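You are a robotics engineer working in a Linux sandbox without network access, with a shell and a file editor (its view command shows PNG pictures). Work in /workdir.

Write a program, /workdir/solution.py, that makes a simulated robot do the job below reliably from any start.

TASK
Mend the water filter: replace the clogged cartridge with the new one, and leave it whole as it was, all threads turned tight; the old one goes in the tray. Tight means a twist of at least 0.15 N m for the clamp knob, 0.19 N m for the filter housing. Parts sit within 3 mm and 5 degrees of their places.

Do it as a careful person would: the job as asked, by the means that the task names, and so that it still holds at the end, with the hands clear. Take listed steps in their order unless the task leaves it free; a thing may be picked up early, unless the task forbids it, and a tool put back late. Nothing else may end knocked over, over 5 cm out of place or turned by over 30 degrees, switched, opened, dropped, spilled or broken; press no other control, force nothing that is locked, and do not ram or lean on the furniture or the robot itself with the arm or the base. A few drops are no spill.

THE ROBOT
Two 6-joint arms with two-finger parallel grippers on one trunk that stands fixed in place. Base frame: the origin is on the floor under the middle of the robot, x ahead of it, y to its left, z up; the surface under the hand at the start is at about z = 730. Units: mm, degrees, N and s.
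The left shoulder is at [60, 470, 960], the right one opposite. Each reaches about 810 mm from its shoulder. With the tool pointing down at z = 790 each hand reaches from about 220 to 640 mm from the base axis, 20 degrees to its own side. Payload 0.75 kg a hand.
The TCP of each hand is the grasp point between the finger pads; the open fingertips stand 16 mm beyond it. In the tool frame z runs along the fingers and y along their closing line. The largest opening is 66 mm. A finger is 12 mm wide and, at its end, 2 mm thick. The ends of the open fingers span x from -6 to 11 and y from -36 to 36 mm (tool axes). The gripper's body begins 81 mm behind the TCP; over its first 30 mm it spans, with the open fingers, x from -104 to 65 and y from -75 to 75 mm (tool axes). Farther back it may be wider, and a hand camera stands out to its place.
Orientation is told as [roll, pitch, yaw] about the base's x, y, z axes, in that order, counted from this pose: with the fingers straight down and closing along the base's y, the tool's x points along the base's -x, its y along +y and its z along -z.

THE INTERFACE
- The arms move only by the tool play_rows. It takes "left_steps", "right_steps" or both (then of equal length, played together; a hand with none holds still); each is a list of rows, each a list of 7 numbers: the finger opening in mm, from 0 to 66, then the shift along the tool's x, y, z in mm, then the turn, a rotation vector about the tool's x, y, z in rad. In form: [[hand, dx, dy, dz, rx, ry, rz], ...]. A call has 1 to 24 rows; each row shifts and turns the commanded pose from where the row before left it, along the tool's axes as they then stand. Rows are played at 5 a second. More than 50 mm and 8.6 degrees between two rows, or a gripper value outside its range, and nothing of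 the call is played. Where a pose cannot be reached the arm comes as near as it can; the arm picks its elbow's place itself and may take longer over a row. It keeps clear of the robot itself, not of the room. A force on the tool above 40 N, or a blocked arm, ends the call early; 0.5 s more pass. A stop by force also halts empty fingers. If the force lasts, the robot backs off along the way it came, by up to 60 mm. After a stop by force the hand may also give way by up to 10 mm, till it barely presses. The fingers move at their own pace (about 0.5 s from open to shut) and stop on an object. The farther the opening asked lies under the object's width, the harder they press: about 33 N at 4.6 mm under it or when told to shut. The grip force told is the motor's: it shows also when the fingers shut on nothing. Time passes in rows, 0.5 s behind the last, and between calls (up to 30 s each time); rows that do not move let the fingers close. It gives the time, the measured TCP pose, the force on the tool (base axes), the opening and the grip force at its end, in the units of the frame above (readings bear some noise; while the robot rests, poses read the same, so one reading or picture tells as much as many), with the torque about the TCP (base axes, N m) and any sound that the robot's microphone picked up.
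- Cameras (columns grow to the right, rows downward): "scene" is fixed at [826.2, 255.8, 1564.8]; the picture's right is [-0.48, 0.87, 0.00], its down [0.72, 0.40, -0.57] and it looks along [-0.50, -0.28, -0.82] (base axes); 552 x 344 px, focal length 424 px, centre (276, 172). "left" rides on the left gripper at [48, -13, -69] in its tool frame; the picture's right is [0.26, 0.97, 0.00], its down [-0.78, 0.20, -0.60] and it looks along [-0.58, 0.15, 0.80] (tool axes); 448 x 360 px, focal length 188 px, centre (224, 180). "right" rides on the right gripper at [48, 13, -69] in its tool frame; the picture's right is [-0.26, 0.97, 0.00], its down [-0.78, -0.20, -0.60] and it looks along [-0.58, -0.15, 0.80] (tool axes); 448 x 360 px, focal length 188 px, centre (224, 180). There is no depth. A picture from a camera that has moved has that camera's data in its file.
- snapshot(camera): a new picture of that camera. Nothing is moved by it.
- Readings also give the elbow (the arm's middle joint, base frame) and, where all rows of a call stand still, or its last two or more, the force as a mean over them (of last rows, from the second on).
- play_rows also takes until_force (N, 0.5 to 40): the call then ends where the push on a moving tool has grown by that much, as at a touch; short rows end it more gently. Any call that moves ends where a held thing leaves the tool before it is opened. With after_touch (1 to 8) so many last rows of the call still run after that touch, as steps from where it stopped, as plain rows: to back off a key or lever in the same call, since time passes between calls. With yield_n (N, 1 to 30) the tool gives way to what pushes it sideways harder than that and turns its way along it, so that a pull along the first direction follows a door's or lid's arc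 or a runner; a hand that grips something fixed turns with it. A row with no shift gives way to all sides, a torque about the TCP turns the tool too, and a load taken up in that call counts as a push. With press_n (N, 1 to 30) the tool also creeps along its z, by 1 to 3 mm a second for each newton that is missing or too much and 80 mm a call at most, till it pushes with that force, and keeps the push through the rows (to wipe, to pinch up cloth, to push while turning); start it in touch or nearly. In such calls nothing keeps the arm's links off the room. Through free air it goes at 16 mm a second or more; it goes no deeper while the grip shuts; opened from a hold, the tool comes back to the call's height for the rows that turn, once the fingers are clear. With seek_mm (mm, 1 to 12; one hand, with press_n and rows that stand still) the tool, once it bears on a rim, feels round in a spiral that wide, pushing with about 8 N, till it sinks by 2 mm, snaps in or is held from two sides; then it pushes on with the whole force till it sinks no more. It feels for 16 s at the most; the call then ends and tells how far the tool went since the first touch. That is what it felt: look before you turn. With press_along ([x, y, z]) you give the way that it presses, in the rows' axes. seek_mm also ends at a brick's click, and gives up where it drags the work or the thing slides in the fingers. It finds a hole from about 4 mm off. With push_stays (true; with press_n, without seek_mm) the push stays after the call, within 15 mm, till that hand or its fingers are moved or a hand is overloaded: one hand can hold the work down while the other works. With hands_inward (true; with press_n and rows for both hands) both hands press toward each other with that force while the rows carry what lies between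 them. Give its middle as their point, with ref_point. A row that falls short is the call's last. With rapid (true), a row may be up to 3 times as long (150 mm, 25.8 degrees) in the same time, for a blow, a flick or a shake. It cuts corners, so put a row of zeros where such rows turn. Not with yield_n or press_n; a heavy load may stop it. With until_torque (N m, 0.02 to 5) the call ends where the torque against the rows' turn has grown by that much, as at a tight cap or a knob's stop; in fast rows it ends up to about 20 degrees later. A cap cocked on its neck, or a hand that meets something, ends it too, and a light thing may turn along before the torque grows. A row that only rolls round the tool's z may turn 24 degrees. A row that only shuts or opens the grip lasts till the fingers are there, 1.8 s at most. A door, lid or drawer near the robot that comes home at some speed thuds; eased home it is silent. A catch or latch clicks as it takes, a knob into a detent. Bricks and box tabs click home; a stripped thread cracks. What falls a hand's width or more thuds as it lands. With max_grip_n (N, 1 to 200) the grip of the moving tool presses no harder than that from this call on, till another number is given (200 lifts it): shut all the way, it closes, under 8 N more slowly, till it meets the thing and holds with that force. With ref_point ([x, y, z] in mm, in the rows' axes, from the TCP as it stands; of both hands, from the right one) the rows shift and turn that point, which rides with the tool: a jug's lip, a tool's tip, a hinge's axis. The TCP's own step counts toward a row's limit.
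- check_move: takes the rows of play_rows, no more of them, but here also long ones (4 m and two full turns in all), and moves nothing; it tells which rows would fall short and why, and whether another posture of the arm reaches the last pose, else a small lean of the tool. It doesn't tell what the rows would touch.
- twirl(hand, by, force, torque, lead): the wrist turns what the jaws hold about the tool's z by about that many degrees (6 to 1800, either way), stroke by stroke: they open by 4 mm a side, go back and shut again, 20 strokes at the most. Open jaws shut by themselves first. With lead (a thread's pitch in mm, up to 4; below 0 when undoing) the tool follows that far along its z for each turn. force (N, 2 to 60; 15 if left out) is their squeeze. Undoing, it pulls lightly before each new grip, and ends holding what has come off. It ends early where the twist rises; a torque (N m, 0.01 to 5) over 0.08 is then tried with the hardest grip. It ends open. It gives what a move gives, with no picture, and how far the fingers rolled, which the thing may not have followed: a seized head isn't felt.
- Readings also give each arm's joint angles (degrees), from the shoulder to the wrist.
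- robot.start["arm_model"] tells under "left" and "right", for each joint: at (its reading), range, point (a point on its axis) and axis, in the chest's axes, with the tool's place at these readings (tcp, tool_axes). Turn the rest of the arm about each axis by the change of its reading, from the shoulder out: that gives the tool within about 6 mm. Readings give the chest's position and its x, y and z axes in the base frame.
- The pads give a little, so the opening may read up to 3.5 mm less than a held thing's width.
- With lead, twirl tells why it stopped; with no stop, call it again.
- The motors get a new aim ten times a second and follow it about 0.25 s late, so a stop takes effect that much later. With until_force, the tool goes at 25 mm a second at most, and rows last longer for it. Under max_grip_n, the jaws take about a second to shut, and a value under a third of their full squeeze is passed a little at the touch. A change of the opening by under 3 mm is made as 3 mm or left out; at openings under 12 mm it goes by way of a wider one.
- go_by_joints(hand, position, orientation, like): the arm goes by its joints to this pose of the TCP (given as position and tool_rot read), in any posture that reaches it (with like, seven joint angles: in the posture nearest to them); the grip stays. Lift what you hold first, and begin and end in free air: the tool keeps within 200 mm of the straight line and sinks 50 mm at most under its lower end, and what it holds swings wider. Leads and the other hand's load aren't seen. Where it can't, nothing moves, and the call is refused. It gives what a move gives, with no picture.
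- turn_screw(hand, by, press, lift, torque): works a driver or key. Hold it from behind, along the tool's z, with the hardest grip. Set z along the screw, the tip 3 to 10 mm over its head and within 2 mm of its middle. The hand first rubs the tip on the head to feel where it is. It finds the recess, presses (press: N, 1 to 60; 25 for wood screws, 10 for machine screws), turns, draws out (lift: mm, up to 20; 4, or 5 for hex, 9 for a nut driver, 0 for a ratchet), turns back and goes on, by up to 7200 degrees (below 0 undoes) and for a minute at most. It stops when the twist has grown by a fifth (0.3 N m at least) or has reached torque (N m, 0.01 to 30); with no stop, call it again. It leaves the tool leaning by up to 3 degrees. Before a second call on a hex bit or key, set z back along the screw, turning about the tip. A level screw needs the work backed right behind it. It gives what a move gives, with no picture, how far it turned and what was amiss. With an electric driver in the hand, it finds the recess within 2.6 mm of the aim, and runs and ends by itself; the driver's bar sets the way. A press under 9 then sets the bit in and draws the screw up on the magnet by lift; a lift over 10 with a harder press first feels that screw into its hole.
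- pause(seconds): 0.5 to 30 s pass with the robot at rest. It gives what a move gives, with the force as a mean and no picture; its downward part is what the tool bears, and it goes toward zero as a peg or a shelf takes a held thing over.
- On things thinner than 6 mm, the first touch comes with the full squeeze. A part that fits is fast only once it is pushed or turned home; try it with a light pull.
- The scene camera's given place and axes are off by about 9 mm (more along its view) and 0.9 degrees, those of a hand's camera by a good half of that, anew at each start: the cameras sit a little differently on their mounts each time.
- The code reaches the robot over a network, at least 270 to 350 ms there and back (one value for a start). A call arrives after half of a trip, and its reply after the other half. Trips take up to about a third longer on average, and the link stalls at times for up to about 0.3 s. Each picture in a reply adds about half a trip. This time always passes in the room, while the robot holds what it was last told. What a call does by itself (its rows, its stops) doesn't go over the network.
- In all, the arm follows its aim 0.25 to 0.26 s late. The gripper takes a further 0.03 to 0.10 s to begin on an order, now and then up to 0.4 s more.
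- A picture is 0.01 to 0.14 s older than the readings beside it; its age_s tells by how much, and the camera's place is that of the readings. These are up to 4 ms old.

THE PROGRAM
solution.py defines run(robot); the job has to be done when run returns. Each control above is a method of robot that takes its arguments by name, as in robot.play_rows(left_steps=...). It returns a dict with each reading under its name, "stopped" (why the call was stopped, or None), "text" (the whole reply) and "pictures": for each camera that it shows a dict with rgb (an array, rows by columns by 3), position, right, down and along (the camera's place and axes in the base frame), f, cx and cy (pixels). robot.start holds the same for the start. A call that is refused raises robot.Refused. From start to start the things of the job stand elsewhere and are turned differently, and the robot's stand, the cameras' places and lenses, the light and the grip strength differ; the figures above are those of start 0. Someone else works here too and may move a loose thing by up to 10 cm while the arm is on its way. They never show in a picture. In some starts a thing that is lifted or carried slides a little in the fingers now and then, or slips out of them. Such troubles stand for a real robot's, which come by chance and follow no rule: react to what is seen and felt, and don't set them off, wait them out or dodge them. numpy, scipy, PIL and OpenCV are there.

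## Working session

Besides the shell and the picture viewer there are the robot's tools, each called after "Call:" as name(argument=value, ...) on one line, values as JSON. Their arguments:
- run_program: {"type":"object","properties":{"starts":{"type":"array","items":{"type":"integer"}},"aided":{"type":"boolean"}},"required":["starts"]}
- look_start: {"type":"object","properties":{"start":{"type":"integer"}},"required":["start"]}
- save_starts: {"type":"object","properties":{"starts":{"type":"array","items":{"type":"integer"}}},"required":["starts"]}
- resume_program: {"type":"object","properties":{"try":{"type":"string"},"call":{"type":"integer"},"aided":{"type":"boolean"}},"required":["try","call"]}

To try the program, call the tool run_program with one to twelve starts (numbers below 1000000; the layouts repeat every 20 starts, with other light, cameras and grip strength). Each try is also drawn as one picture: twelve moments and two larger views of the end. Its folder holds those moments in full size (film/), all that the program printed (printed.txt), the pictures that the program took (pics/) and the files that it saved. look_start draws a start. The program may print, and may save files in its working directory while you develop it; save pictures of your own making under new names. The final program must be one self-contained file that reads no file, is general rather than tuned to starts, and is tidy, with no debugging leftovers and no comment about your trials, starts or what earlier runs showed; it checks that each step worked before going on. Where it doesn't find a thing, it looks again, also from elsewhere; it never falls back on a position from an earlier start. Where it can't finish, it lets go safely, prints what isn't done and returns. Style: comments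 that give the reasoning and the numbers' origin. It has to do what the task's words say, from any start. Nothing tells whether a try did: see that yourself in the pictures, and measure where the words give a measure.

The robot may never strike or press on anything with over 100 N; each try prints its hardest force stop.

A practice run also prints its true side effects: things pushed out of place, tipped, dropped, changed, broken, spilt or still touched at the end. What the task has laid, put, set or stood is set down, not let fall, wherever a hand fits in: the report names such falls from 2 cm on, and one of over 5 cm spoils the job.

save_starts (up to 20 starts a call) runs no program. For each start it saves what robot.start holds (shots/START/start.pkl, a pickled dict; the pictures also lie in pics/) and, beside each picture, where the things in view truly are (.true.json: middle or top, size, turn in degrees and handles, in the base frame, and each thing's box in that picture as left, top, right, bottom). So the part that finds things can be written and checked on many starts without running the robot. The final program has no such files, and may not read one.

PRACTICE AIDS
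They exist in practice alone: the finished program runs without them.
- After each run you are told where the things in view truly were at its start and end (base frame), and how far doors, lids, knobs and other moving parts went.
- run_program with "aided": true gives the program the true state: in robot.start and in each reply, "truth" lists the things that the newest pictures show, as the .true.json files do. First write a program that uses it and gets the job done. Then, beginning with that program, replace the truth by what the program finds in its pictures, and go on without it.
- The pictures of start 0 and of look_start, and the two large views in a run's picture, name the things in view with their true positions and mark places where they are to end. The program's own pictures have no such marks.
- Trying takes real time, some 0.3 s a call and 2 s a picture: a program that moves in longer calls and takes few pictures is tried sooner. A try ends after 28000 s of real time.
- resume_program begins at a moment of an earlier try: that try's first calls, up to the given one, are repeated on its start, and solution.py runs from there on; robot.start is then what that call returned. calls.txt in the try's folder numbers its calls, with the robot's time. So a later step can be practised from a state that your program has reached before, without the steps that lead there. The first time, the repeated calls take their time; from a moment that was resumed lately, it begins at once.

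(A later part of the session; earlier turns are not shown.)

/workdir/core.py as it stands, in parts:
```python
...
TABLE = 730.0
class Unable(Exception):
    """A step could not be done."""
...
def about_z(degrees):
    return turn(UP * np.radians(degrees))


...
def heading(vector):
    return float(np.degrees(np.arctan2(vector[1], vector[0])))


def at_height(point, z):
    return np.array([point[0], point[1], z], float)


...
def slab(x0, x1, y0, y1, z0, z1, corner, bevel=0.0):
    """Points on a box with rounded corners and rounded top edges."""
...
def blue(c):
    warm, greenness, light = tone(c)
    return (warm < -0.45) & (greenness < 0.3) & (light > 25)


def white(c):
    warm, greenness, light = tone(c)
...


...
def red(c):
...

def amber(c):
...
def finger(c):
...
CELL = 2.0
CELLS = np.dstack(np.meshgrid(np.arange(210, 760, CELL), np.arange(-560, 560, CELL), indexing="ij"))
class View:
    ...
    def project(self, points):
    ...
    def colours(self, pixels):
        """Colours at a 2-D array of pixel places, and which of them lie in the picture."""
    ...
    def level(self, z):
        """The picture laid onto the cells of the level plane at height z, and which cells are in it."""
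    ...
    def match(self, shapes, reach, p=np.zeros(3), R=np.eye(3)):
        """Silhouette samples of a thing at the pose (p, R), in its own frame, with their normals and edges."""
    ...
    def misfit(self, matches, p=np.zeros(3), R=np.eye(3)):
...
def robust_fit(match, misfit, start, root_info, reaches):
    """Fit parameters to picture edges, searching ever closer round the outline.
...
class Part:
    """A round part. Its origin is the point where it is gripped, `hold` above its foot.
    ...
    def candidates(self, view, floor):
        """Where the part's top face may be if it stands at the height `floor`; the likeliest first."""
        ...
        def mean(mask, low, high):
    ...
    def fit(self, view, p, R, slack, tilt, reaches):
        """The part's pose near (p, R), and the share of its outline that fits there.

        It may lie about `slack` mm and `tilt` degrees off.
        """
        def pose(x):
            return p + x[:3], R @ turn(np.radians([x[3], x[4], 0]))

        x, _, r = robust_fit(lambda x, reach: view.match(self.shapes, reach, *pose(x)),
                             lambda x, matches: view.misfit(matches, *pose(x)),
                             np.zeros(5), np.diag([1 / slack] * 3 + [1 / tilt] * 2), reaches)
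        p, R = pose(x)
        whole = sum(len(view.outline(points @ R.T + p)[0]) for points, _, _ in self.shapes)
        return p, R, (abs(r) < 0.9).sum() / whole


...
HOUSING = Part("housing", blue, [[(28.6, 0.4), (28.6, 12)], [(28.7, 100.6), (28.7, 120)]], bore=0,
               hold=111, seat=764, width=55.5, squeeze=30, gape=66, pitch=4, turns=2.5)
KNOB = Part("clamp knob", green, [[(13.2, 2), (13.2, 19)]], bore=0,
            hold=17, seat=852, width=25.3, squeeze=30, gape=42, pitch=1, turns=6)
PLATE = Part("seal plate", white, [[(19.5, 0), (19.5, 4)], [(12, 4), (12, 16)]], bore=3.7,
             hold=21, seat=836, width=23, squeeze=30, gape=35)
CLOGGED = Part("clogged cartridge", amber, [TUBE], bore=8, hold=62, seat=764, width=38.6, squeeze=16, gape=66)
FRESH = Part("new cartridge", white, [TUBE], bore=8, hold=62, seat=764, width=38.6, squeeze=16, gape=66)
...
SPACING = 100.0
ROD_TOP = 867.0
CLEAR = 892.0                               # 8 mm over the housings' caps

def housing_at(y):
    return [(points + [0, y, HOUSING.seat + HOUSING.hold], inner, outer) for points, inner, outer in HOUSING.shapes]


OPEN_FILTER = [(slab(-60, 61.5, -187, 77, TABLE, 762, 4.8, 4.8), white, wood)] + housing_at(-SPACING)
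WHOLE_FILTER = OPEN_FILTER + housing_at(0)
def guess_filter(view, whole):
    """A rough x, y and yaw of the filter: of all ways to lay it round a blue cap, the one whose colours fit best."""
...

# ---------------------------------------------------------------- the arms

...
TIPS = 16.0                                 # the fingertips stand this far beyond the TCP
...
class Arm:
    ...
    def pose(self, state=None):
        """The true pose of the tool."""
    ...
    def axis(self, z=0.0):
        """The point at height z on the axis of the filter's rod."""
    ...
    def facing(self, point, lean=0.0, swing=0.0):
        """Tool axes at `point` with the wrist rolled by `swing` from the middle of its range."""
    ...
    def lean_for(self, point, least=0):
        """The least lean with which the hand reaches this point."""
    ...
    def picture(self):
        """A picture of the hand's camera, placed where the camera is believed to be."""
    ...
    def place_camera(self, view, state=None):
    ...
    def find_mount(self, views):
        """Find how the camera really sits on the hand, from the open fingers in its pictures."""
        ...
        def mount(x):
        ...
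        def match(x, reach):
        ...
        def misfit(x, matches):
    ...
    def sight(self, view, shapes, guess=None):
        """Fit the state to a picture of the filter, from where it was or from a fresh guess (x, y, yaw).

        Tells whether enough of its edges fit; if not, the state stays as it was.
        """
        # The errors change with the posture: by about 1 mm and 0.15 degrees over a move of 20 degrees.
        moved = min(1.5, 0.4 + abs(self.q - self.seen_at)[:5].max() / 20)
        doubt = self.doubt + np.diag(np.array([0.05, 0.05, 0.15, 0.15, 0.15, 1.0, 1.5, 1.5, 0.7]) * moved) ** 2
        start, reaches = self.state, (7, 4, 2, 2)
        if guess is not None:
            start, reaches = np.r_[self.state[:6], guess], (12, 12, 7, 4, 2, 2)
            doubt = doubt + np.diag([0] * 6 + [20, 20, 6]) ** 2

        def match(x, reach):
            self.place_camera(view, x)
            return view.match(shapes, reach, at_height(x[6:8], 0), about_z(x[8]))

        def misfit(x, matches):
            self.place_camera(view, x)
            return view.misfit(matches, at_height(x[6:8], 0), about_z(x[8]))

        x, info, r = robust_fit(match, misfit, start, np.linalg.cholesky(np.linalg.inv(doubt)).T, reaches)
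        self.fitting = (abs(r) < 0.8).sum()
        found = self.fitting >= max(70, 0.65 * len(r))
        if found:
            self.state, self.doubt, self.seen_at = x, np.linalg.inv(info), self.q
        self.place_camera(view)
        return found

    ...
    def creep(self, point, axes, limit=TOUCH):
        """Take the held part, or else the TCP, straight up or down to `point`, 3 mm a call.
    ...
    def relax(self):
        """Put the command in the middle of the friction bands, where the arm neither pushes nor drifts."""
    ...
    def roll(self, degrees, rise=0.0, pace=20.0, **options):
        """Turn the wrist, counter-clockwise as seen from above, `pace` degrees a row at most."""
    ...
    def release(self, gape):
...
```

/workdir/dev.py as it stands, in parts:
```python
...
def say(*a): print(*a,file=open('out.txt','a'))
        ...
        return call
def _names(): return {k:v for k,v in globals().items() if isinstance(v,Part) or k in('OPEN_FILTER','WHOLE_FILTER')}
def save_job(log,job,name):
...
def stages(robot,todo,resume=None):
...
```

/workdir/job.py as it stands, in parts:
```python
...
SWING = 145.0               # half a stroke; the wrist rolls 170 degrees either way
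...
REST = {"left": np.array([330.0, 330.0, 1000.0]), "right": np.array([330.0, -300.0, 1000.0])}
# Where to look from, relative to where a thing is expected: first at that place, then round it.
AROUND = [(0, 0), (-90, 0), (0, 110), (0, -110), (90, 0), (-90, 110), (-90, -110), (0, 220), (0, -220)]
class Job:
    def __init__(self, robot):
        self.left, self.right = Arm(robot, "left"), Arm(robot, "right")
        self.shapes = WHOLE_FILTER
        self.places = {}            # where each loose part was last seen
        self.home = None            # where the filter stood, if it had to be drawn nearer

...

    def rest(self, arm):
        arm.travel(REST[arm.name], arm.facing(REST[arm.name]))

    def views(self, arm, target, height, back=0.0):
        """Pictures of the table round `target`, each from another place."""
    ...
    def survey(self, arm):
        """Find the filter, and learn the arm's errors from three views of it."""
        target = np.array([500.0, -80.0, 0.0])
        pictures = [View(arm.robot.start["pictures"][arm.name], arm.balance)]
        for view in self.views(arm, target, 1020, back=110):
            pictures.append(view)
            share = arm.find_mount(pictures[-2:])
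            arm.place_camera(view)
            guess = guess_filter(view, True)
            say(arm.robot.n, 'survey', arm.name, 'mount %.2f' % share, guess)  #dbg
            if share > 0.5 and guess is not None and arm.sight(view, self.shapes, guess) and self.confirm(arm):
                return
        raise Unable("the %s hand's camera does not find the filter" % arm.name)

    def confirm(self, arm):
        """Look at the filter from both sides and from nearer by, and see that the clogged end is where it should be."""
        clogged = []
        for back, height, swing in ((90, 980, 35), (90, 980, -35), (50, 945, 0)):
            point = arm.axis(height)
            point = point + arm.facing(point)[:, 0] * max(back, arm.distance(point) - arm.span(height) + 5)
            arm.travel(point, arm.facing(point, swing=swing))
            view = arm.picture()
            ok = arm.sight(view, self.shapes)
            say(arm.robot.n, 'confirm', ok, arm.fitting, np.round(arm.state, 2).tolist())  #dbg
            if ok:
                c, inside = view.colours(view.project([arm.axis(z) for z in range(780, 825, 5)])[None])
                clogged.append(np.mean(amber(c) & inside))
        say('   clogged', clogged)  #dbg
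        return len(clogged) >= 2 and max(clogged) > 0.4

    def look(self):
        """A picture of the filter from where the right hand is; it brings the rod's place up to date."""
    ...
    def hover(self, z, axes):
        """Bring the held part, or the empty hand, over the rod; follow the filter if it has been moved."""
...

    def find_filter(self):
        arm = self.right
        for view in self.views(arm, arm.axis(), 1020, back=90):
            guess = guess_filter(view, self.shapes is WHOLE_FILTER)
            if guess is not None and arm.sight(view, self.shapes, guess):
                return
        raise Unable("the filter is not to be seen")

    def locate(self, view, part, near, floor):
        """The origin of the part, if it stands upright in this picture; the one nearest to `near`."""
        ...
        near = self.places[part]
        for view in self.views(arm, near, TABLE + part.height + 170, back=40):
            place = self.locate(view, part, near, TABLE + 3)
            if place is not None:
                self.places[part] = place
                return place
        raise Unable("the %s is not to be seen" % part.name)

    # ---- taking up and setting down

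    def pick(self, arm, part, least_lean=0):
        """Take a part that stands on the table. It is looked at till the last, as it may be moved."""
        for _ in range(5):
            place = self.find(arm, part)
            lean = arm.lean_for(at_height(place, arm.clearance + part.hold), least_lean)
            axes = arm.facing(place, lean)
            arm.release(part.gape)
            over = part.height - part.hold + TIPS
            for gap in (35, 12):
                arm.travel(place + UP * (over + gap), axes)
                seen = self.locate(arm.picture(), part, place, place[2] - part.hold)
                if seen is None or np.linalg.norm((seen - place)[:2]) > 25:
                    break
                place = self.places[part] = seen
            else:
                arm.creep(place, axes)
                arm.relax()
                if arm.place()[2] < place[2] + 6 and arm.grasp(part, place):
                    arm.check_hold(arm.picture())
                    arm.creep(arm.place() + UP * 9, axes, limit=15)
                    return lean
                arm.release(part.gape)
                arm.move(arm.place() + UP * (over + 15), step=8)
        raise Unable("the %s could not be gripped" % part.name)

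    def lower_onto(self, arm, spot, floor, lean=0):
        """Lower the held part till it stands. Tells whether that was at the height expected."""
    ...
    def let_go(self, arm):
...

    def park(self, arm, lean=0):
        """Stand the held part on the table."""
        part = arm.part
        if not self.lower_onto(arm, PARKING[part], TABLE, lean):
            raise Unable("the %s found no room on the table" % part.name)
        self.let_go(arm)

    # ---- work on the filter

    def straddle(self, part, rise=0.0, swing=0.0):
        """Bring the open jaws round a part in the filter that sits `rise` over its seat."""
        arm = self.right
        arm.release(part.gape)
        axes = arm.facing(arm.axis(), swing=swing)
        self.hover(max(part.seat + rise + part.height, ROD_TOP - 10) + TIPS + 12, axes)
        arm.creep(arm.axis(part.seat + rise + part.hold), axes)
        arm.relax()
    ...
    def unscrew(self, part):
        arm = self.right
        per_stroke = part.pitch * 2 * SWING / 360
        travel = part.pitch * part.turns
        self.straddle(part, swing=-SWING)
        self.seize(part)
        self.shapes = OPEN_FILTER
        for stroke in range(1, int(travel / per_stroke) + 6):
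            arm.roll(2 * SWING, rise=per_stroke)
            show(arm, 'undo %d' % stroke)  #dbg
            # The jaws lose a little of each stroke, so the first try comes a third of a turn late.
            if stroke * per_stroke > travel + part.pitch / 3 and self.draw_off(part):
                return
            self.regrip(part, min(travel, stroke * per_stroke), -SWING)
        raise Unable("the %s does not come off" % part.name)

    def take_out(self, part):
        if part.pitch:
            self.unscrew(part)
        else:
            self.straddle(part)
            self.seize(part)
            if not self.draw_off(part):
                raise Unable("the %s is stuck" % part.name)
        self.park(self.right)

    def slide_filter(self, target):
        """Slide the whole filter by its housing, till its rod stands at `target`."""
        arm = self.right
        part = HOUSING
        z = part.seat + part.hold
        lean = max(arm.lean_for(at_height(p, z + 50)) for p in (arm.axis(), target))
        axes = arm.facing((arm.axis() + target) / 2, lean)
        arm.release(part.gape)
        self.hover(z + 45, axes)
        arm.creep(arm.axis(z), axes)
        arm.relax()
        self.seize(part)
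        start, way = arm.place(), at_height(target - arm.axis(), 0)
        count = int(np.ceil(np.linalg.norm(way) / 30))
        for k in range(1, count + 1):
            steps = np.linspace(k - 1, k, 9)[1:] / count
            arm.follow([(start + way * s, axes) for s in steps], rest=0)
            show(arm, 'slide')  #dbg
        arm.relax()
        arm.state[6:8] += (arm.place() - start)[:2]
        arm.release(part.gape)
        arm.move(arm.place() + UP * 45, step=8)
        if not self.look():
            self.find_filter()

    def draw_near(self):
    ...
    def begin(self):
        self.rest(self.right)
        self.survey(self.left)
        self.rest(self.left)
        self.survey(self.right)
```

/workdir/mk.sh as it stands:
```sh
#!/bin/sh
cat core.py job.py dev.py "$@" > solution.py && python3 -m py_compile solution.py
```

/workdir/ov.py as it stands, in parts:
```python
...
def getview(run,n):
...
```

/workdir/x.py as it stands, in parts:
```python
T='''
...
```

```bash
cd /workdir && for s in 5 6 10; do echo "== $s"; grep -v "move \[" runs/018_start$s/out.txt | sed -n '/survey right/,/Traceback/p' | cut -c1-260; tail -4 runs/018_start$s/calls.log | cut -c1-200; done; echo; grep -v "move \[" runs/018_start4/out.txt | sed -n '/===== b/,$p' | cut -c1-200
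```

```text
== 5
13 survey right mount 1.00 [480. -60.   0.]
15 confirm True 177 [-0.14, -0.28, 0.27, -2.06, -0.9, 1.19, 496.5, -46.82, -1.2]
17 confirm True 132 [-0.11, -0.27, 0.41, -2.15, -1.29, 1.33, 496.37, -47.33, -0.69]
19 confirm True 195 [0.15, -0.42, 0.27, -2.33, -0.86, 1.77, 498.51, -47.34, -1.01]
   clogged [np.float64(0.5555555555555556), np.float64(0.0), np.float64(0.0)]
STATE a call 19 t 43.7
===== b job.draw_near()
22 look True 94 [0.09, -0.44, 0.36, -2.27, -0.04, 1.22, 498.84, -48.24, -2.19]
   creep to 874.1 worst [1.3 0.6 3.8 3.7] [[-0.0, -0.3, -0.4, 1.7], [0.2, -0.5, 1.2, 3.1], [0.3, -0.1, 1.5, 2.6], [-0.1, -0.3, -1.7, 2.2], [-0.3, -0.2, -0.9, 1.6]] [[-0.15, -1.57, 0.13, -0.1, -0.41, -0.05], [0.14, 0.08, 0.71, 0.03, -0.1, 0.36]]
Traceback (most recent call last):
34 play_ r t=61 p=[493.1,-56.0,871.5] r=[-0.6,-12.5,39.9] F=[2.1,2.4,2.2] T=[-0.1,0.17,-0.01] w=66.0 g=0.0  
35 play_ r t=62 p=[492.8,-56.1,869.3] r=[-0.6,-12.6,39.9] F=[2.1,1.9,1.6] T=[-0.14,0.2,-0.02] w=66.0 g=0.1  
36 play_ r t=63 p=[492.7,-56.3,868.9] r=[-0.7,-12.5,39.9] F=[0.7,0.2,0.5] T=[-0.11,0.1,-0.06] w=66.0 g=0.1  
37 play_ r t=64 p=[492.8,-56.3,868.9] r=[-0.7,-12.5,39.9] F=[0.3,0.9,1.1] T=[-0.03,0.05,0.0] w=0.0 g=23.2  
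== 6
13 survey right mount 0.99 [467.2 -34.2  12. ]
15 confirm True 188 [0.26, 0.01, 1.18, 2.63, 0.42, 5.22, 473.99, -36.77, 0.53]
17 confirm True 145 [0.21, 0.04, 1.31, 2.7, 0.52, 4.7, 474.31, -37.62, 0.52]
19 confirm True 208 [0.44, -0.08, 1.24, 2.45, 0.46, 5.42, 475.47, -36.82, 0.58]
   clogged [np.float64(0.4444444444444444), np.float64(0.0), np.float64(0.2222222222222222)]
STATE a call 19 t 43.9
===== b job.draw_near()
22 look True 82 [0.3, -0.12, 1.32, 2.59, 1.57, 3.85, 476.7, -38.37, -0.47]
   creep to 876.5 worst [0.9 1.  6.7 3.5] [[-0.1, -0.2, -1.1, 2.6], [0.6, -0.4, 0.9, 3.0], [-0.0, -0.1, 0.4, 2.8], [-0.4, -0.1, 0.2, 2.7], [0.1, -0.2, 1.5, 2.2]] [[-0.22, -2.16, 0.04, 0.07, -0.98, -0.36], [0.14, -0.41, 1.21, 0.43, 0.04, 0.05]]
Traceback (most recent call last):
37 play_ r t=64 p=[485.7,-35.3,878.5] r=[-1.6,-12.7,44.4] F=[2.9,3.2,2.7] T=[-0.16,0.2,0.02] w=66.0 g=0.1  
38 play_ r t=65 p=[486.1,-35.0,877.0] r=[-1.6,-12.9,44.4] F=[3.9,3.4,2.2] T=[-0.15,0.17,-0.01] w=66.0 g=0.1  
39 play_ r t=66 p=[486.1,-35.1,876.8] r=[-1.6,-12.9,44.4] F=[-0.9,-1.4,-2.0] T=[0.16,-0.11,0.0] w=66.0 g=0.1  
40 play_ r t=68 p=[486.3,-35.2,877.1] r=[-1.7,-12.9,44.4] F=[-1.5,-1.9,-1.5] T=[0.21,-0.14,0.01] w=0.0 g=24.0  
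== 10
13 survey right mount 0.98 [487.5 -14.5   6. ]
15 confirm True 179 [0.13, 0.05, 2.2, 3.67, -0.94, 5.84, 471.85, -18.43, 1.09]
17 confirm True 126 [0.17, 0.06, 2.31, 3.66, -1.24, 5.98, 472.12, -18.55, 1.58]
19 confirm True 189 [0.34, -0.01, 2.32, 3.52, -1.28, 6.31, 472.6, -17.96, 1.59]
   clogged [np.float64(1.0), np.float64(0.4444444444444444), np.float64(0.7777777777777778)]
STATE a call 19 t 45.4
===== b job.draw_near()
22 look True 107 [0.27, -0.03, 2.4, 3.54, -0.77, 5.29, 473.07, -19.04, 1.17]
   creep to 872.9 worst [1.7 1.7 4.6 3.3] [[1.7, -0.1, 2.6, 2.3], [0.8, 0.6, 1.6, 1.2], [0.8, -0.2, 2.4, 2.6], [0.4, -0.9, 0.9, 2.7], [-0.0, 0.1, -2.1, 1.8]] [[-0.07, -1.61, -0.04, 0.26, -0.91, -0.17], [0.13, -0.07, 1.24, 0.48, -0.13, 0.29]]
Traceback (most recent call last):
35 play_ r t=65 p=[487.5,-15.2,880.2] r=[-2.2,-19.0,43.7] F=[2.8,1.7,2.7] T=[-0.11,0.16,0.01] w=66.0 g=0.0  
36 play_ r t=66 p=[486.5,-14.8,874.2] r=[-2.3,-18.8,43.9] F=[3.5,3.9,1.8] T=[-0.15,0.08,-0.08] w=66.0 g=0.1  
37 play_ r t=67 p=[485.6,-15.6,873.9] r=[-2.3,-18.5,43.9] F=[-4.1,-3.5,-0.2] T=[0.0,-0.01,0.02] w=66.0 g=0.0  
38 play_ r t=69 p=[485.8,-15.5,874.0] r=[-2.3,-18.6,43.9] F=[0.1,-0.8,0.8] T=[-0.14,0.15,-0.01] w=0.0 g=23.5  

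===== b job.draw_near()
54 look True 281 [1.15, -0.46, -2.18, 1.04, -1.1, 9.27, 490.97, -32.46, 0.2]
   creep to 876.7 worst [0.6 1.4 4.8 3.5] [[-0.4, -0.1, 2.1, 2.6], [0.6, -0.3, 3.8, 3.3], [0.5, 0.2, 0.2, 0.6], [0.1, 0.4, -1.0, 0.9], [0.4, 0.5, 1.7, 1.9]] [[-0.11, -2.01, -0.16, -0.26, -0.79, -0.12]
72 slide r p [481.1 -40.4 877. ] r [  0.3 -16.5  44.1] F [13.8 25.2  0.5] T [-0.37, -0.15, 0.37] w 55.2 g 33.4  
73 slide r p [477.2 -63.6 877.4] r [  0.7 -16.1  43.8] F [ 9.1 24.4  0.4] T [-0.54, -0.16, 0.16] w 55.4 g 32.9  
74 slide r p [476.4 -87.7 877.2] r [  0.9 -16.3  43.7] F [ 6.7 24.   0.9] T [-0.56, -0.14, 0.09] w 55.2 g 32.0  
75 slide r p [ 475.9 -110.6  877.7] r [  0.9 -16.   43.5] F [ 6.6 23.2  0.3] T [-0.44, -0.1, 0.1] w 55.2 g 31.9  
76 slide r p [ 479.3 -141.2  877.7] r [  1.  -16.   42.7] F [ 6.1 18.2 -0.5] T [-0.1, -0.02, -0.01] w 55.2 g 32.3  
80 look True 268 [1.08, -0.36, -2.25, 1.09, -1.12, 7.6, 478.77, -140.74, -0.09]
STATE b call 80 t 150.5
===== t 
for z in (915,878):
    axes=r.facing(r.axis(),swing=-SWING
83 look True 251 [0.93, -0.35, -2.37, 0.56, -0.93, 8.15, 478.08, -141.61, -0.31]
PIC 85 915 -146.1639172891202
PIC 87 915 -73.63240505760665
PIC 89 915 -1.3648071503885741
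PIC 91 915 70.72926360981276
PIC 93 915 143.0848487086411
   creep to 879.0 worst [2.  0.8 3.4 3.2] [[0.5, 0.0, 0.5, 2.3], [0.9, -0.5, 1.9, 2.8], [1.1, 0.4, 0.7, 2.9], [0.4, 0.8, -1.3, 0.5], [0.4, 0.2, 1.0, 2.7]] [[-0.11, -1.85, -0.18, -0.18, -0.65, -0.1], [
PIC 111 878 -146.13010226717327
PIC 113 878 -73.36156214527576
PIC 115 878 -1.4048826514102244
PIC 117 878 71.22649760978808
PIC 119 878 143.36251713720705
STATE t call 119 t 199.4
```

```bash
cd /workdir && cat mont.py && python3 - <<'E'
from ov import *
ims=[]
for s,ns in ((5,(3,13,19)),(10,(3,13,19))):
    ims.append(np.hstack([np.clip(getview(f'runs/018_start{s}',n)[0].rgb[:,:,::-1],0,255).astype(np.uint8) for n in ns]))
cv2.imwrite('tmp/z.png',np.vstack(ims))
E
grep -h "survey left\|clogged" runs/018_start{5,6,10}/out.txt; grep -A4 "survey left" runs/018_start5/out.txt | grep -v move; cat an11.py
```

```text
import sys,glob,pickle,cv2,numpy as np
def mont(ims,cols,out='tmp/z.png',sc=1):
    H=max(i.shape[0] for i in ims);W=max(i.shape[1] for i in ims)
    ims=[cv2.copyMakeBorder(i,0,H-i.shape[0],0,W-i.shape[1],0) for i in ims]
    while len(ims)%cols: ims.append(ims[0]*0)
    m=np.vstack([np.hstack(ims[i:i+cols]) for i in range(0,len(ims),cols)])
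    if sc!=1: m=cv2.resize(m,None,fx=sc,fy=sc,interpolation=cv2.INTER_CUBIC if sc>1 else cv2.INTER_AREA)
    cv2.imwrite(out,m)
def load(f):
    o=pickle.load(open(f,'rb')); return o,list(o['pictures'].values())[0]
if __name__=='__main__':
    r=sys.argv[1]; cols=int(sys.argv[2]); sc=float(sys.argv[3]); ims=[]
    for n in sys.argv[4:]:
        f=glob.glob(f'{r}/s_{int(n):03d}_*.pkl')[0]; im=np.ascontiguousarray(load(f)[1]['rgb'][:,:,::-1]); cv2.putText(im,n,(3,15),0,.5,(0,255,255),1); ims.append(im)
    mont(ims,cols,sc=sc)
3 survey left mount 1.00 [ 476. -160.  -12.]
   clogged [np.float64(0.0), np.float64(0.8888888888888888), np.float64(0.8888888888888888)]
   clogged [np.float64(0.5555555555555556), np.float64(0.0), np.float64(0.0)]
3 survey left mount 0.98 [ 484.8 -142.2  -12. ]
   clogged [np.float64(0.0), np.float64(0.5555555555555556), np.float64(0.7777777777777778)]
   clogged [np.float64(0.4444444444444444), np.float64(0.0), np.float64(0.2222222222222222)]
3 survey left mount 0.97 [ 486. -110.    0.]
   clogged [np.float64(0.0), np.float64(0.6666666666666666), np.float64(0.7777777777777778)]
   clogged [np.float64(1.0), np.float64(0.4444444444444444), np.float64(0.7777777777777778)]
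3 survey left mount 1.00 [ 476. -160.  -12.]
5 confirm True 83 [0.02, -0.09, -4.65, 1.17, 0.04, 6.22, 502.54, -134.75, -1.11]
7 confirm True 159 [0.1, -0.12, -4.53, 1.27, -0.15, 6.33, 498.38, -135.45, -1.14]
# offline check of filter finding on start pictures
from ov import *
import json,time
class Rb: pass
for s in range(0,20):
    rb=Rb(); rb.start=pickle.load(open(f'shots/{s}/start.pkl','rb')); o=[]
    for nm in ('right','left'):
        a=Arm(rb,nm); v=View(rb.start['pictures'][nm],a.balance); q=a.find_mount([v]); a.place_camera(v); t=time.time()
        g=guess_filter(v,True); f=g is not None and a.sight(v,WHOLE_FILTER,g)
        o+=[nm,'%.2f'%q,g,f and (int(a.fitting),np.round(a.state[6:],0))]
    print(s,*o,'%.1fs'%(time.time()-t))
```

View /workdir/tmp/z.png

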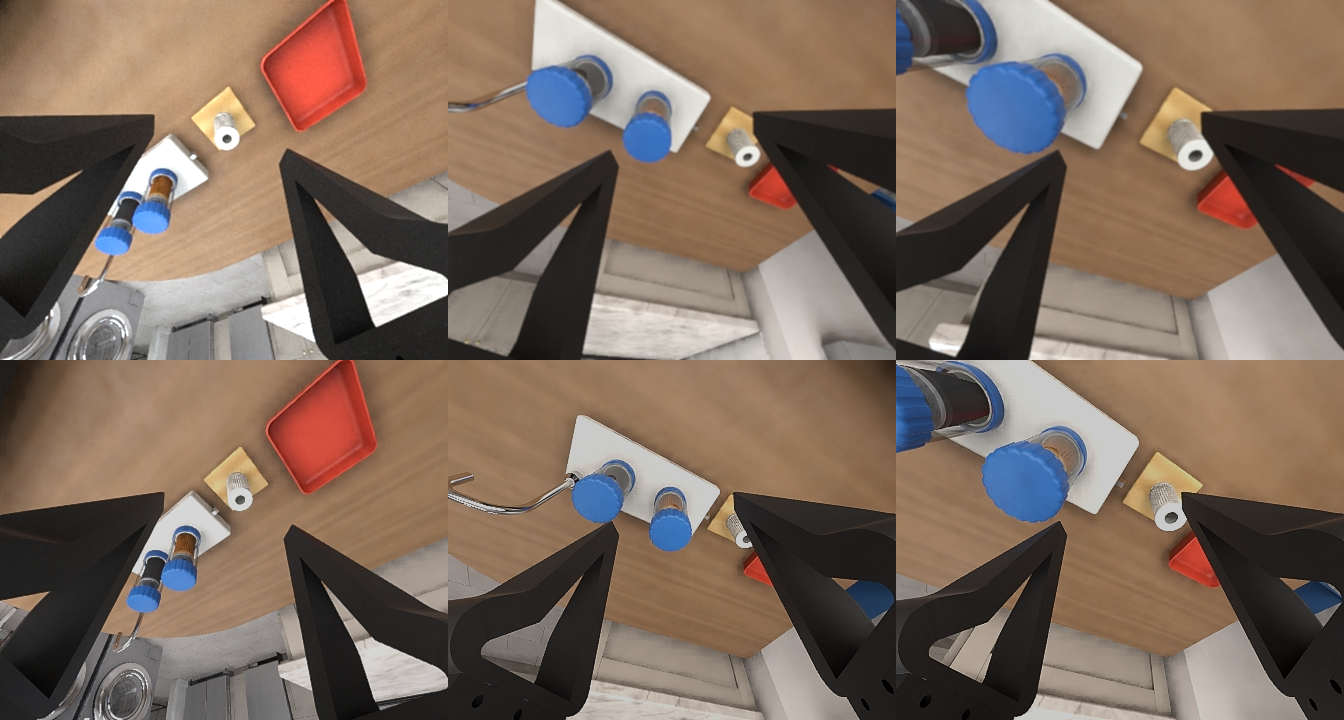

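```bash
cd /workdir && cat > an16.py <<'E'
from ov import *
for s in (4,5,6,10):
  for n in (3,13):
    try: v,a,o=getview(f'runs/018_start{s}',n)
    except Exception as e: print(s,n,'none'); continue
    a.find_mount([v]); a.place_camera(v)
    print(s,n,'caps',[np.round(c[:2]) for c in HOUSING.candidates(v,HOUSING.seat)],'true',[t['centre'][:2] for t in o['truth'] if t['name']=='filter housing'],guess_filter(v,True))
    c,ins=v.level(762); t=[t['centre'] for t in o['truth'] if t['name']=='filter housing']
    m=np.mean(t,0); px=v.project(np.array([[m[0]+dx,m[1]+dy,762] for dx,dy in((-40,0),(-40,60),(-40,-60),(0,105))])); cc=v.colours(px[None])[0][0]; print('   base',cc.round().tolist(),white(cc))
E
python3 an16.py;  sed -n 1,20p runs/018_start4/out.txt | grep -v move
```

```text
4 3 caps [array([476., -20.]), array([ 476., -118.])] true [[490.0, -28.0], [490.0, -128.0]] [465.55 -18.55   6.  ]
   base [[272.0, 275.0, 275.0], [250.0, 253.0, 251.0], [244.0, 250.0, 256.0], [263.0, 267.0, 263.0]] [ True  True  True  True]
4 13 caps [array([ 484., -120.]), array([490., -16.])] true [[490.0, -28.0], [490.0, -128.0]] [484. -20.   0.]
   base [[220.0, 214.0, 208.0], [231.0, 226.0, 217.0], [233.0, 228.0, 219.0], [117.0, 92.0, 82.0]] [ True  True  True False]
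5 3 caps [array([ 480., -272.]), array([ 476., -160.])] true [[486.0, -150.0], [482.0, -250.0]] [ 476. -160.  -12.]
   base [[275.0, 281.0, 282.0], [261.0, 265.0, 263.0], [245.0, 253.0, 258.0], [282.0, 290.0, 289.0]] [ True  True  True  True]
5 13 caps [array([ 480., -160.]), array([ 478., -256.])] true [[486.0, -150.0], [482.0, -250.0]] [480. -60.   0.]
   base [[221.0, 219.0, 213.0], [209.0, 207.0, 201.0], [191.0, 189.0, 183.0], [229.0, 227.0, 220.0]] [ True  True  True  True]
6 3 caps [array([ 464., -240.]), array([ 474., -146.])] true [[485.0, -143.0], [482.0, -243.0]] [ 484.79 -142.19  -12.  ]
   base [[210.0, 214.0, 220.0], [209.0, 214.0, 217.0], [41.0, 34.0, 32.0], [211.0, 215.0, 221.0]] [ True  True False  True]
6 13 caps [array([ 488., -132.]), array([ 488., -228.])] true [[485.0, -143.0], [482.0, -243.0]] [467.21 -34.19  12.  ]
   base [[188.0, 188.0, 188.0], [188.0, 188.0, 188.0], [188.0, 188.0, 188.0], [187.0, 188.0, 183.0]] [ True  True  True  True]
10 3 caps [array([ 486., -110.]), array([ 496., -208.])] true [[490.0, -128.0], [490.0, -228.0]] [ 486. -110.    0.]
   base [[214.0, 214.0, 214.0], [214.0, 214.0, 213.0], [45.0, 40.0, 37.0], [213.0, 213.0, 211.0]] [ True  True False  True]
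10 13 caps [array([ 496., -214.]), array([ 498., -114.]), array([450., 230.]), array([474., 302.])] true [[490.0, -128.0], [490.0, -228.0]] [487.55 -14.55   6.  ]
   base [[203.0, 203.0, 202.0], [203.0, 203.0, 202.0], [203.0, 203.0, 202.0], [203.0, 200.0, 193.0]] [ True  True  True  True]
===== a job.begin()
3 survey left mount 0.98 [476. -20.   0.]
5 confirm True 218 [-0.23, -0.14, -1.42, 0.45, 0.06, 3.32, 492.89, -21.15, -1.3]
7 confirm True 225 [-0.25, -0.16, -1.44, 0.51, -0.28, 2.88, 491.92, -22.32, -1.6]
9 confirm True 200 [0.11, -0.16, -1.44, 0.19, 0.36, 5.3, 494.32, -22.69, -1.0]
   clogged [np.float64(0.0), np.float64(0.5555555555555556), np.float64(0.6666666666666666)]
13 survey right mount 1.00 [484. -20.   0.]
15 confirm True 307 [0.44, -0.03, -2.29, 1.88, -0.85, 5.71, 487.52, -34.7, -0.11]
17 confirm True 265 [0.51, -0.02, -2.11, 1.67, -1.24, 6.2, 487.71, -35.12, 0.27]
19 confirm True 356 [0.8, -0.22, -2.03, 1.4, -1.48, 7.29, 488.9, -32.67, 0.45]
```

```bash
cd /workdir && cat > an17.py <<'E'
from ov import *
import sys,re
for run in sys.argv[1:]:
  pics=[(int(l.split()[1]),float(l.split()[2]),float(l.split()[3])) for l in open(run+'/out.txt') if l.startswith('PIC')]
  for z0 in (915,878):
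    A=[];B=[];out=[]
    for n,z,sw in pics:
        if z!=z0: continue
        v,a,o=getview(run,n); p,R=a.pose(); g=a.axis(875)
        cap=Part('cap',blue,[[(28.7,100.6),(28.7,120)]],0,111,764,0,0,0)
        pl,ax,sh=cap.fit(v,g,np.eye(3),6.,.3,(8,5,3,2))
        st=a.state.copy(); a.sight(v,WHOLE_FILTER); p2,R2=a.pose(); g2=a.axis(875); 
        a.state=st; a.sight(v,OPEN_FILTER); p3,R3=a.pose(); g3=a.axis(875)
        print(n,z,round(sw),'cap-axis',pl-g,'sh %.2f'%sh,'in tool: cap',R.T@(pl-p),'whole',R2.T@(g2-p2),'open',R3.T@(g3-p3),a.fitting)
        w=p+R@(R2.T@(g2-p2))
        A.append(np.c_[np.eye(2),R[:2,:2]]);B.append(np.c_[(pl-g)[:2],(w-g)[:2]])
    x=np.linalg.lstsq(np.vstack(A),np.vstack(B),rcond=None)[0]; print('  world offset, tool-fixed bias: cap',x[:,0],'whole',x[:,1],'resid',np.std(np.vstack(A)@x-np.vstack(B),0))
E
python3 an17.py runs/018_start4
```

```text
85 915.0 -146 cap-axis [0.28 0.33 0.22] sh 0.68 in tool: cap [-3.26 -1.84 45.55] whole [-3.56 -1.98 45.68] open [-3.81 -2.09 45.57] 197
87 915.0 -74 cap-axis [ 2.22 -0.02  0.34] sh 0.78 in tool: cap [ 0.11 -2.09 42.82] whole [ 0.16 -2.22 42.86] open [ 0.25 -2.63 42.91] 167
89 915.0 -1 cap-axis [3.09 2.18 0.26] sh 0.85 in tool: cap [ 0.84  0.23 43.22] whole [ 1.12  0.36 42.92] open [ 1.34  0.44 42.98] 216
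91 915.0 71 cap-axis [1.2  3.93 0.15] sh 0.81 in tool: cap [-0.5   2.18 44.26] whole [ 0.07  2.49 43.62] open [ 3.    4.02 43.8 ] 103
93 915.0 143 cap-axis [-0.36  2.2   0.29] sh 0.82 in tool: cap [-2.88  1.69 44.99] whole [-2.97  1.79 45.02] open [-3.17  2.15 45.12] 192
  world offset, tool-fixed bias: cap [ 1.3   1.73 -1.76 -0.69] whole [ 1.13  1.5  -1.66 -0.63] resid [0.16 0.07]
111 878.0 -146 cap-axis [-0.47  0.15  0.58] sh 0.53 in tool: cap [0.3  0.92 3.  ] whole [0.16 0.9  3.03] open [-0.23  0.89  3.04] 170
113 878.0 -73 cap-axis [1.71 0.   0.81] sh 0.75 in tool: cap [-1.75  0.91  3.05] whole [-1.82  0.86  3.23] open [-1.82  0.52  3.49] 174
115 878.0 -1 cap-axis [2.38 1.69 0.43] sh 0.77 in tool: cap [-2.71 -0.05  3.53] whole [-2.65  0.04  3.51] open [-2.5   0.26  3.66] 200
117 878.0 71 cap-axis [1.01 3.11 0.65] sh 0.75 in tool: cap [-0.97 -1.34  3.65] whole [-0.95 -1.31  3.51] open [1.71 0.39 3.5 ] 93
119 878.0 143 cap-axis [-0.81  2.11  0.92] sh 0.71 in tool: cap [ 0.36 -0.49  3.87] whole [ 0.26 -0.5   3.93] open [ 0.05 -0.03  4.67] 112
  world offset, tool-fixed bias: cap [ 0.77  1.41 -1.53 -0.76] whole [ 0.72  1.37 -1.57 -0.75] resid [0.06 0.08]
```

```bash
cd /workdir && python3 - <<'E'
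s=open('core.py').read()
a=s.index("def housing_at(y):"); b=s.index("# ---------------------------------------------------------------- the arms")
new='''def seated(part, rise=0.0, y=0.0):
    """The part's shapes in the filter's frame."""
    return [(points + [0, y, part.seat + part.hold + rise], inner, outer) for points, inner, outer in part.shapes]


OPEN_FILTER = [(slab(-60, 61.5, -187, 77, TABLE, 762, 4.8, 4.8), white, wood)] + seated(HOUSING, y=-SPACING)


def warmth_inside(view, axis):
    """How much redder than blue the cartridge in a clear housing looks; the carbon block is black."""
    c, inside = view.colours(view.project([at_height(axis, z) for z in range(778, 850, 4)])[None])
    seen = inside & ~blue(c)
    return np.percentile((c[..., 0] - c[..., 2])[seen], 75) if seen.any() else 0.0


def guess_filter(view, whole):
    """A rough x, y and yaw of the filter: of all ways to lay it round the blue caps, the one whose colours fit best."""
    caps = HOUSING.candidates(view, HOUSING.seat)
    if whole:
        ways = [(a, heading(a - b) - 90) for a in caps for b in caps
                if abs(np.linalg.norm(a - b) - SPACING) < 20 and warmth_inside(view, a) > warmth_inside(view, b)]
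    else:
        ways = [(cap + about_z(yaw)[:, 1] * SPACING, yaw) for cap in caps for yaw in range(-180, 180, 6)]
    probes = [(slab(-42, 42, -168, 58, 762, 762, 30), white), (slab(-85, 85, -212, 102, 745, 745, 60), wood)]
    best, most = None, 0.0 if whole else 0.4
    for p, yaw in ways:
        score = 0
        for points, colour in probes:
            c, inside = view.colours(view.project(points @ about_z(yaw).T + at_height(p, 0))[None])
            score += np.mean(inside * np.where(colour(c), 1, np.where(finger(c) | blue(c), 0, -1)))
        if score > most:
            best, most = np.r_[p[:2], yaw], score
    return best


'''
s=s[:a]+new+s[b:]
s=s.replace('''        self.fitting = (abs(r) < 0.8).sum()
        found = self.fitting >= max(70, 0.65 * len(r))
''','''        matches = match(x, 2)
        fits = abs(misfit(x, matches)) < 0.8
        # The base's long edges fit also when it is shifted along them; the round parts above it do not.
        found = fits.sum() >= max(70, 0.65 * len(fits)) and (fits & (matches[:, 2] > 763)).sum() >= 30
        self.fitting = int(fits.sum()), int((fits & (matches[:, 2] > 763)).sum()), len(fits)  #dbg
''').replace("x, info, r = robust_fit(match, misfit, start, np.linalg","x, info, _ = robust_fit(match, misfit, start, np.linalg")
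open('core.py','w').write(s)
s=open('job.py').read()
s=s.replace("        self.shapes = WHOLE_FILTER\n","        self.top, self.rise = HOUSING, 0.0      # the topmost part in the filter, and how far over its seat\n")
s=s.replace('''    def rest(self, arm):''','''    def shapes(self):
        return OPEN_FILTER + (seated(self.top, self.rise) if self.top else [])

    def rest(self, arm):''')
s=s.replace("self.shapes is WHOLE_FILTER","self.top is HOUSING").replace("self.shapes,","self.shapes(),").replace("self.shapes)","self.shapes())")
s=s.replace('''                c, inside = view.colours(view.project([arm.axis(z) for z in range(780, 825, 5)])[None])
                clogged.append(np.mean(amber(c) & inside))
''','''                carbon = arm.axis() - about_z(arm.state[8])[:, 1] * SPACING
                clogged.append(warmth_inside(view, arm.axis()) - warmth_inside(view, carbon))
''').replace("max(clogged) > 0.4","np.mean(clogged) > 10")
s=s.replace('''    def find_filter(self):''','''    def centre_camera(self):
        """Place the right camera exactly against the axis about which the wrist rolls.

        If it is placed wrongly, the housing seems to go round a small circle as the wrist rolls over it.
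        """
        arm = self.right
        self.hover(CLEAR + TIPS + 5, arm.facing(arm.axis(), swing=95))
        arm.relax()
        terms, seen = [], []
        for swing in (95, -25, -SWING):
            arm.roll(swing - arm.swing())
            place, _, share = HOUSING.fit(arm.picture(), arm.axis(HOUSING.seat + HOUSING.hold), np.eye(3), 6.0, 0.3, (8, 5, 3, 2))
            say('   centre', share)  #dbg
            terms.append(np.c_[np.eye(2), arm.pose()[1][:2, :2]])
            seen.append(place[:2])
        x, squares, _, _ = np.linalg.lstsq(np.vstack(terms), np.hstack(seen), rcond=None)
        say('   camera off', np.round(x[2:], 2).tolist(), np.round(squares, 3).tolist())  #dbg
        if squares[0] < 0.5 and np.linalg.norm(x[2:]) < 4:
            arm.mount = arm.mount[0] - [*x[2:], 0], arm.mount[1]

    def find_filter(self):''')
s=s.replace("        self.shapes = OPEN_FILTER\n","")
s=s.replace('''        arm.release(part.gape)
        arm.roll(swing - arm.swing())
        self.look()''','''        arm.release(part.gape)
        arm.roll(swing - arm.swing())
        self.rise = rise
        self.look()''')
s=s.replace('''        self.park(self.right)

    def slide_filter''','''        self.top, self.rise = {HOUSING: KNOB, KNOB: CLOGGED, PLATE: CLOGGED, CLOGGED: None}[part], 0.0
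        self.park(self.right)

    def slide_filter''')
s=s.replace("        self.survey(self.right)\n","        self.survey(self.right)\n")
open('job.py','w').write(s)
s=open('dev.py').read().replace("in('OPEN_FILTER','WHOLE_FILTER')","in('OPEN_FILTER',)"); open('dev.py','w').write(s)
E
cat > an16.py <<'E'
from ov import *
for s in (4,5,6,10):
  for n in (3,5,7,9,13,15,17,19):
    try: v,a,o=getview(f'runs/018_start{s}',n)
    except Exception as e: print(s,n,'none'); continue
    a.find_mount([v]); a.place_camera(v); t=[np.array(t['centre']) for t in o['truth'] if t['name']=='filter housing']
    caps=sorted(HOUSING.candidates(v,HOUSING.seat),key=lambda c:-c[1])
    print(s,n,'caps',[(np.round(c[:2]).tolist(),round(warmth_inside(v,c))) for c in caps],guess_filter(v,True))
E
python3 an16.py
```

```text
4 3 caps [([476.0, -20.0], 105), ([476.0, -118.0], 2)] [476. -20.   0.]
4 5 caps [([492.0, -12.0], 89)] None
4 7 caps [([488.0, -18.0], 84), ([488.0, -118.0], 2)] [488. -18.   0.]
4 9 caps [([492.0, -22.0], 92), ([490.0, -124.0], 2)] [492.   -22.    -1.12]
4 13 caps [([490.0, -16.0], 76), ([484.0, -120.0], 4)] [490.  -16.   -3.3]
4 15 caps [([458.0, 230.0], 150), ([482.0, -40.0], 86), ([484.0, -136.0], 0)] [482.   -40.     1.19]
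4 17 caps [([484.0, -38.0], 72), ([484.0, -134.0], 7)] [484. -38.   0.]
4 19 caps [([486.0, -36.0], 60), ([486.0, -132.0], 4)] [486. -36.   0.]
5 3 caps [([476.0, -160.0], 90), ([480.0, -272.0], 5)] [ 476.   -160.      2.05]
5 5 caps [([496.0, -134.0], 103), ([464.0, -226.0], 8)] [ 496.   -134.    -19.18]
5 7 caps [([498.0, -136.0], 85), ([498.0, -236.0], 1)] [ 498. -136.    0.]
5 9 caps [([498.0, -136.0], 106), ([496.0, -234.0], 2)] [ 498.   -136.     -1.17]
5 13 caps [([480.0, -160.0], 16), ([478.0, -256.0], 4)] [ 480.   -160.     -1.19]
5 15 caps [([478.0, 186.0], 138), ([490.0, -148.0], 0)] None
5 17 caps [([492.0, -148.0], 86), ([486.0, -238.0], 8)] [ 492.   -148.     -3.81]
5 19 caps [([494.0, -146.0], 49)] None
6 3 caps [([474.0, -146.0], 76), ([464.0, -240.0], 1)] [ 474.   -146.     -6.07]
6 5 caps [([460.0, -254.0], 7)] None
6 7 caps [([472.0, -152.0], 79), ([466.0, -250.0], 2)] [ 472.  -152.    -3.5]
6 9 caps [([474.0, -152.0], 83), ([468.0, -248.0], 2)] [ 474.   -152.     -3.58]
6 13 caps [([488.0, -132.0], 48), ([488.0, -228.0], 9)] [ 488. -132.    0.]
6 15 caps [([416.0, 184.0], 112), ([474.0, -136.0], 68)] None
6 17 caps [([472.0, -136.0], 77), ([470.0, -226.0], 9)] [ 472.   -136.     -1.27]
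6 19 caps [([472.0, -136.0], 61)] None
10 3 caps [([486.0, -110.0], 76), ([496.0, -208.0], 4)] [ 486.   -110.      5.83]
10 5 caps [] None
10 7 caps [([512.0, -112.0], 79), ([516.0, -208.0], 1)] [ 512.   -112.      2.39]
10 9 caps [([510.0, -112.0], 86), ([514.0, -208.0], 1)] [ 510.   -112.      2.39]
10 13 caps [([474.0, 302.0], 33), ([450.0, 230.0], 5), ([498.0, -114.0], 58), ([496.0, -214.0], 7)] [ 498.   -114.     -1.15]
10 15 caps [([438.0, 206.0], 103), ([472.0, -118.0], 0)] None
10 17 caps [([472.0, -118.0], 81), ([470.0, -210.0], 6)] [ 472.   -118.     -1.25]
10 19 caps [([428.0, 202.0], 7), ([472.0, -118.0], 59)] None
```

```bash
cd /workdir && python3 - <<'E'
s=open('core.py').read()
s=s.replace('''# ---------------------------------------------------------------- the arms
''','''TRAY_FLOOR, TRAY_RIM = 734.0, 762.0


def tray_room(view):
    """For each cell, how far it lies inside the tray's outline as far as that is seen."""
    within = np.ones(CELLS.shape[:2], np.uint8)
    for z in (TRAY_FLOOR, TRAY_RIM):
        c, inside = view.level(z)
        count, labels, stats, _ = cv2.connectedComponentsWithStats((red(c) & inside).astype(np.uint8))
        area = stats[:, cv2.CC_STAT_AREA] * CELL ** 2
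        area[0] = 0
        # The tray measures 130 by 150 mm; seen aslant, its walls add to that.
        label = np.argmax(area * (area < 200 ** 2))
        hull = np.zeros_like(within)
        if label:
            cv2.fillConvexPoly(hull, cv2.convexHull(np.argwhere(labels.T == label)), 1)
        within &= hull
    return cv2.distanceTransform(np.pad(within, 1), cv2.DIST_L2, 5)[1:-1, 1:-1] * CELL


def at_cell(grid, point):
    return grid.flat[np.linalg.norm(CELLS - point[:2], axis=2).argmin()]


# ---------------------------------------------------------------- the arms
''')
open('core.py','w').write(s)
s=open('job.py').read()
s=s.replace('''    # ---- taking up and setting down
''','''    def find_tray(self, near):
        """The middle of the tray's floor."""
        for view in self.views(self.left, near, 980, back=50):
            room = tray_room(view)
            say('   tray room', room.max())  #dbg
            if room.max() > 45:
                return at_height(CELLS[room > room.max() - 3].mean(0), TRAY_FLOOR)
        raise Unable("the tray is not to be seen")

    # ---- taking up and setting down
''')
s=s.replace('''    # ---- work on the filter
''','''    def discard(self):
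        """Stand the old cartridge in the tray."""
        arm = self.left
        tray = self.find_tray(LOOK_AT["tray"])
        for _ in range(4):
            if not arm.part:
                # The lean leaves 60 mm of reach to spare, should the tray be moved meanwhile.
                lean = self.pick(arm, CLOGGED, arm.lean_for(at_height(tray, 890) - 60 * arm.facing(tray)[:, 0]))
            tray = self.find_tray(tray)
            if self.lower_onto(arm, tray, TRAY_FLOOR, lean):
                self.let_go(arm)
                for view in self.views(arm, tray, 980, back=50):
                    place = self.locate(view, CLOGGED, tray, TRAY_FLOOR)
                    if place is not None:
                        self.places[CLOGGED] = place
                        say('   in tray by', at_cell(tray_room(view), place))  #dbg
                        if at_cell(tray_room(view), place) > 15:
                            return
                        break
        raise Unable("the clogged cartridge does not stand in the tray")

    def fetch_new(self):
        """The right hand cannot reach the new cartridge, so the left one stands it where both can."""
        self.park(self.left, self.pick(self.left, FRESH))
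        self.rest(self.left)

    # ---- work on the filter
''')
s=s.replace('''    def slide_filter(self, target):''','''    def thread_onto_rod(self, part, rest):
        """Lower the held part till its foot rests at the height `rest`; where it meets a rim, try beside."""
        arm = self.right
        axes = arm.facing(arm.axis(), swing=-130)
        self.hover(max(ROD_TOP, KNOB.seat + KNOB.height * (part is HOUSING)) + part.hold + 16, axes)
        for offset in SEARCH:
            spot = arm.axis() + [*offset, 0]
            arm.creep(at_height(spot, rest + part.hold - 6), axes)
            foot = arm.place()[2] - part.hold
            say('   foot at %.1f' % foot, 'off', arm.place() - arm.axis(), offset)  #dbg
            if foot < rest + 2.5:
                arm.relax()
                return
            arm.creep(at_height(spot, foot + part.hold + 12), axes, limit=20)
            self.look()
        raise Unable("the %s does not go into its place" % part.name)

    def slide_filter(self, target):''')
s=s.replace('''# Where to look from,''','''# Where things are looked for first: the filter before the robot, the others to its left.
LOOK_AT = {"filter": np.array([500.0, -80.0, 0.0]), "tray": np.array([500.0, 230.0, 0.0]), FRESH: np.array([500.0, 70.0, 0.0])}
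# Aims round the rod's middle, closer together than the 1.6 mm of play that the seal plate has on it.
SEARCH = [(0, 0)] * 2 + [r * about_z(a)[:2, 0] for r, step in ((1.2, 60), (2.3, 30)) for a in range(0, 360, step)]
# Where to look from,''')
s=s.replace("        target = np.array([500.0, -80.0, 0.0])\n","").replace("self.views(arm, target, 1020, back=110)",'self.views(arm, LOOK_AT["filter"], 1020, back=110)')
s=s.replace("self.places = {}            #","self.places = {FRESH: LOOK_AT[FRESH]}   #")
s=s.replace('''        self.rest(self.left)
        self.survey(self.right)''','''        self.rest(self.left)
        self.left.clearance = 822.0         # from here on it passes over nothing higher than a cartridge
        self.survey(self.right)''')
open('job.py','w').write(s)
E
cat > x.py <<'E'
def run(robot):
    stages(robot,[('a','job.begin()'),('b','job.draw_near(); job.centre_camera()'),('c','job.take_out(HOUSING)'),('d','job.take_out(KNOB)'),('e','job.take_out(PLATE)'),('f','job.take_out(CLOGGED); job.rest(r)'),('g','job.discard()'),('h','job.fetch_new()'),('i','job.pick(r,FRESH)')])
E
./mk.sh x.py
```

```text
(no output)
```

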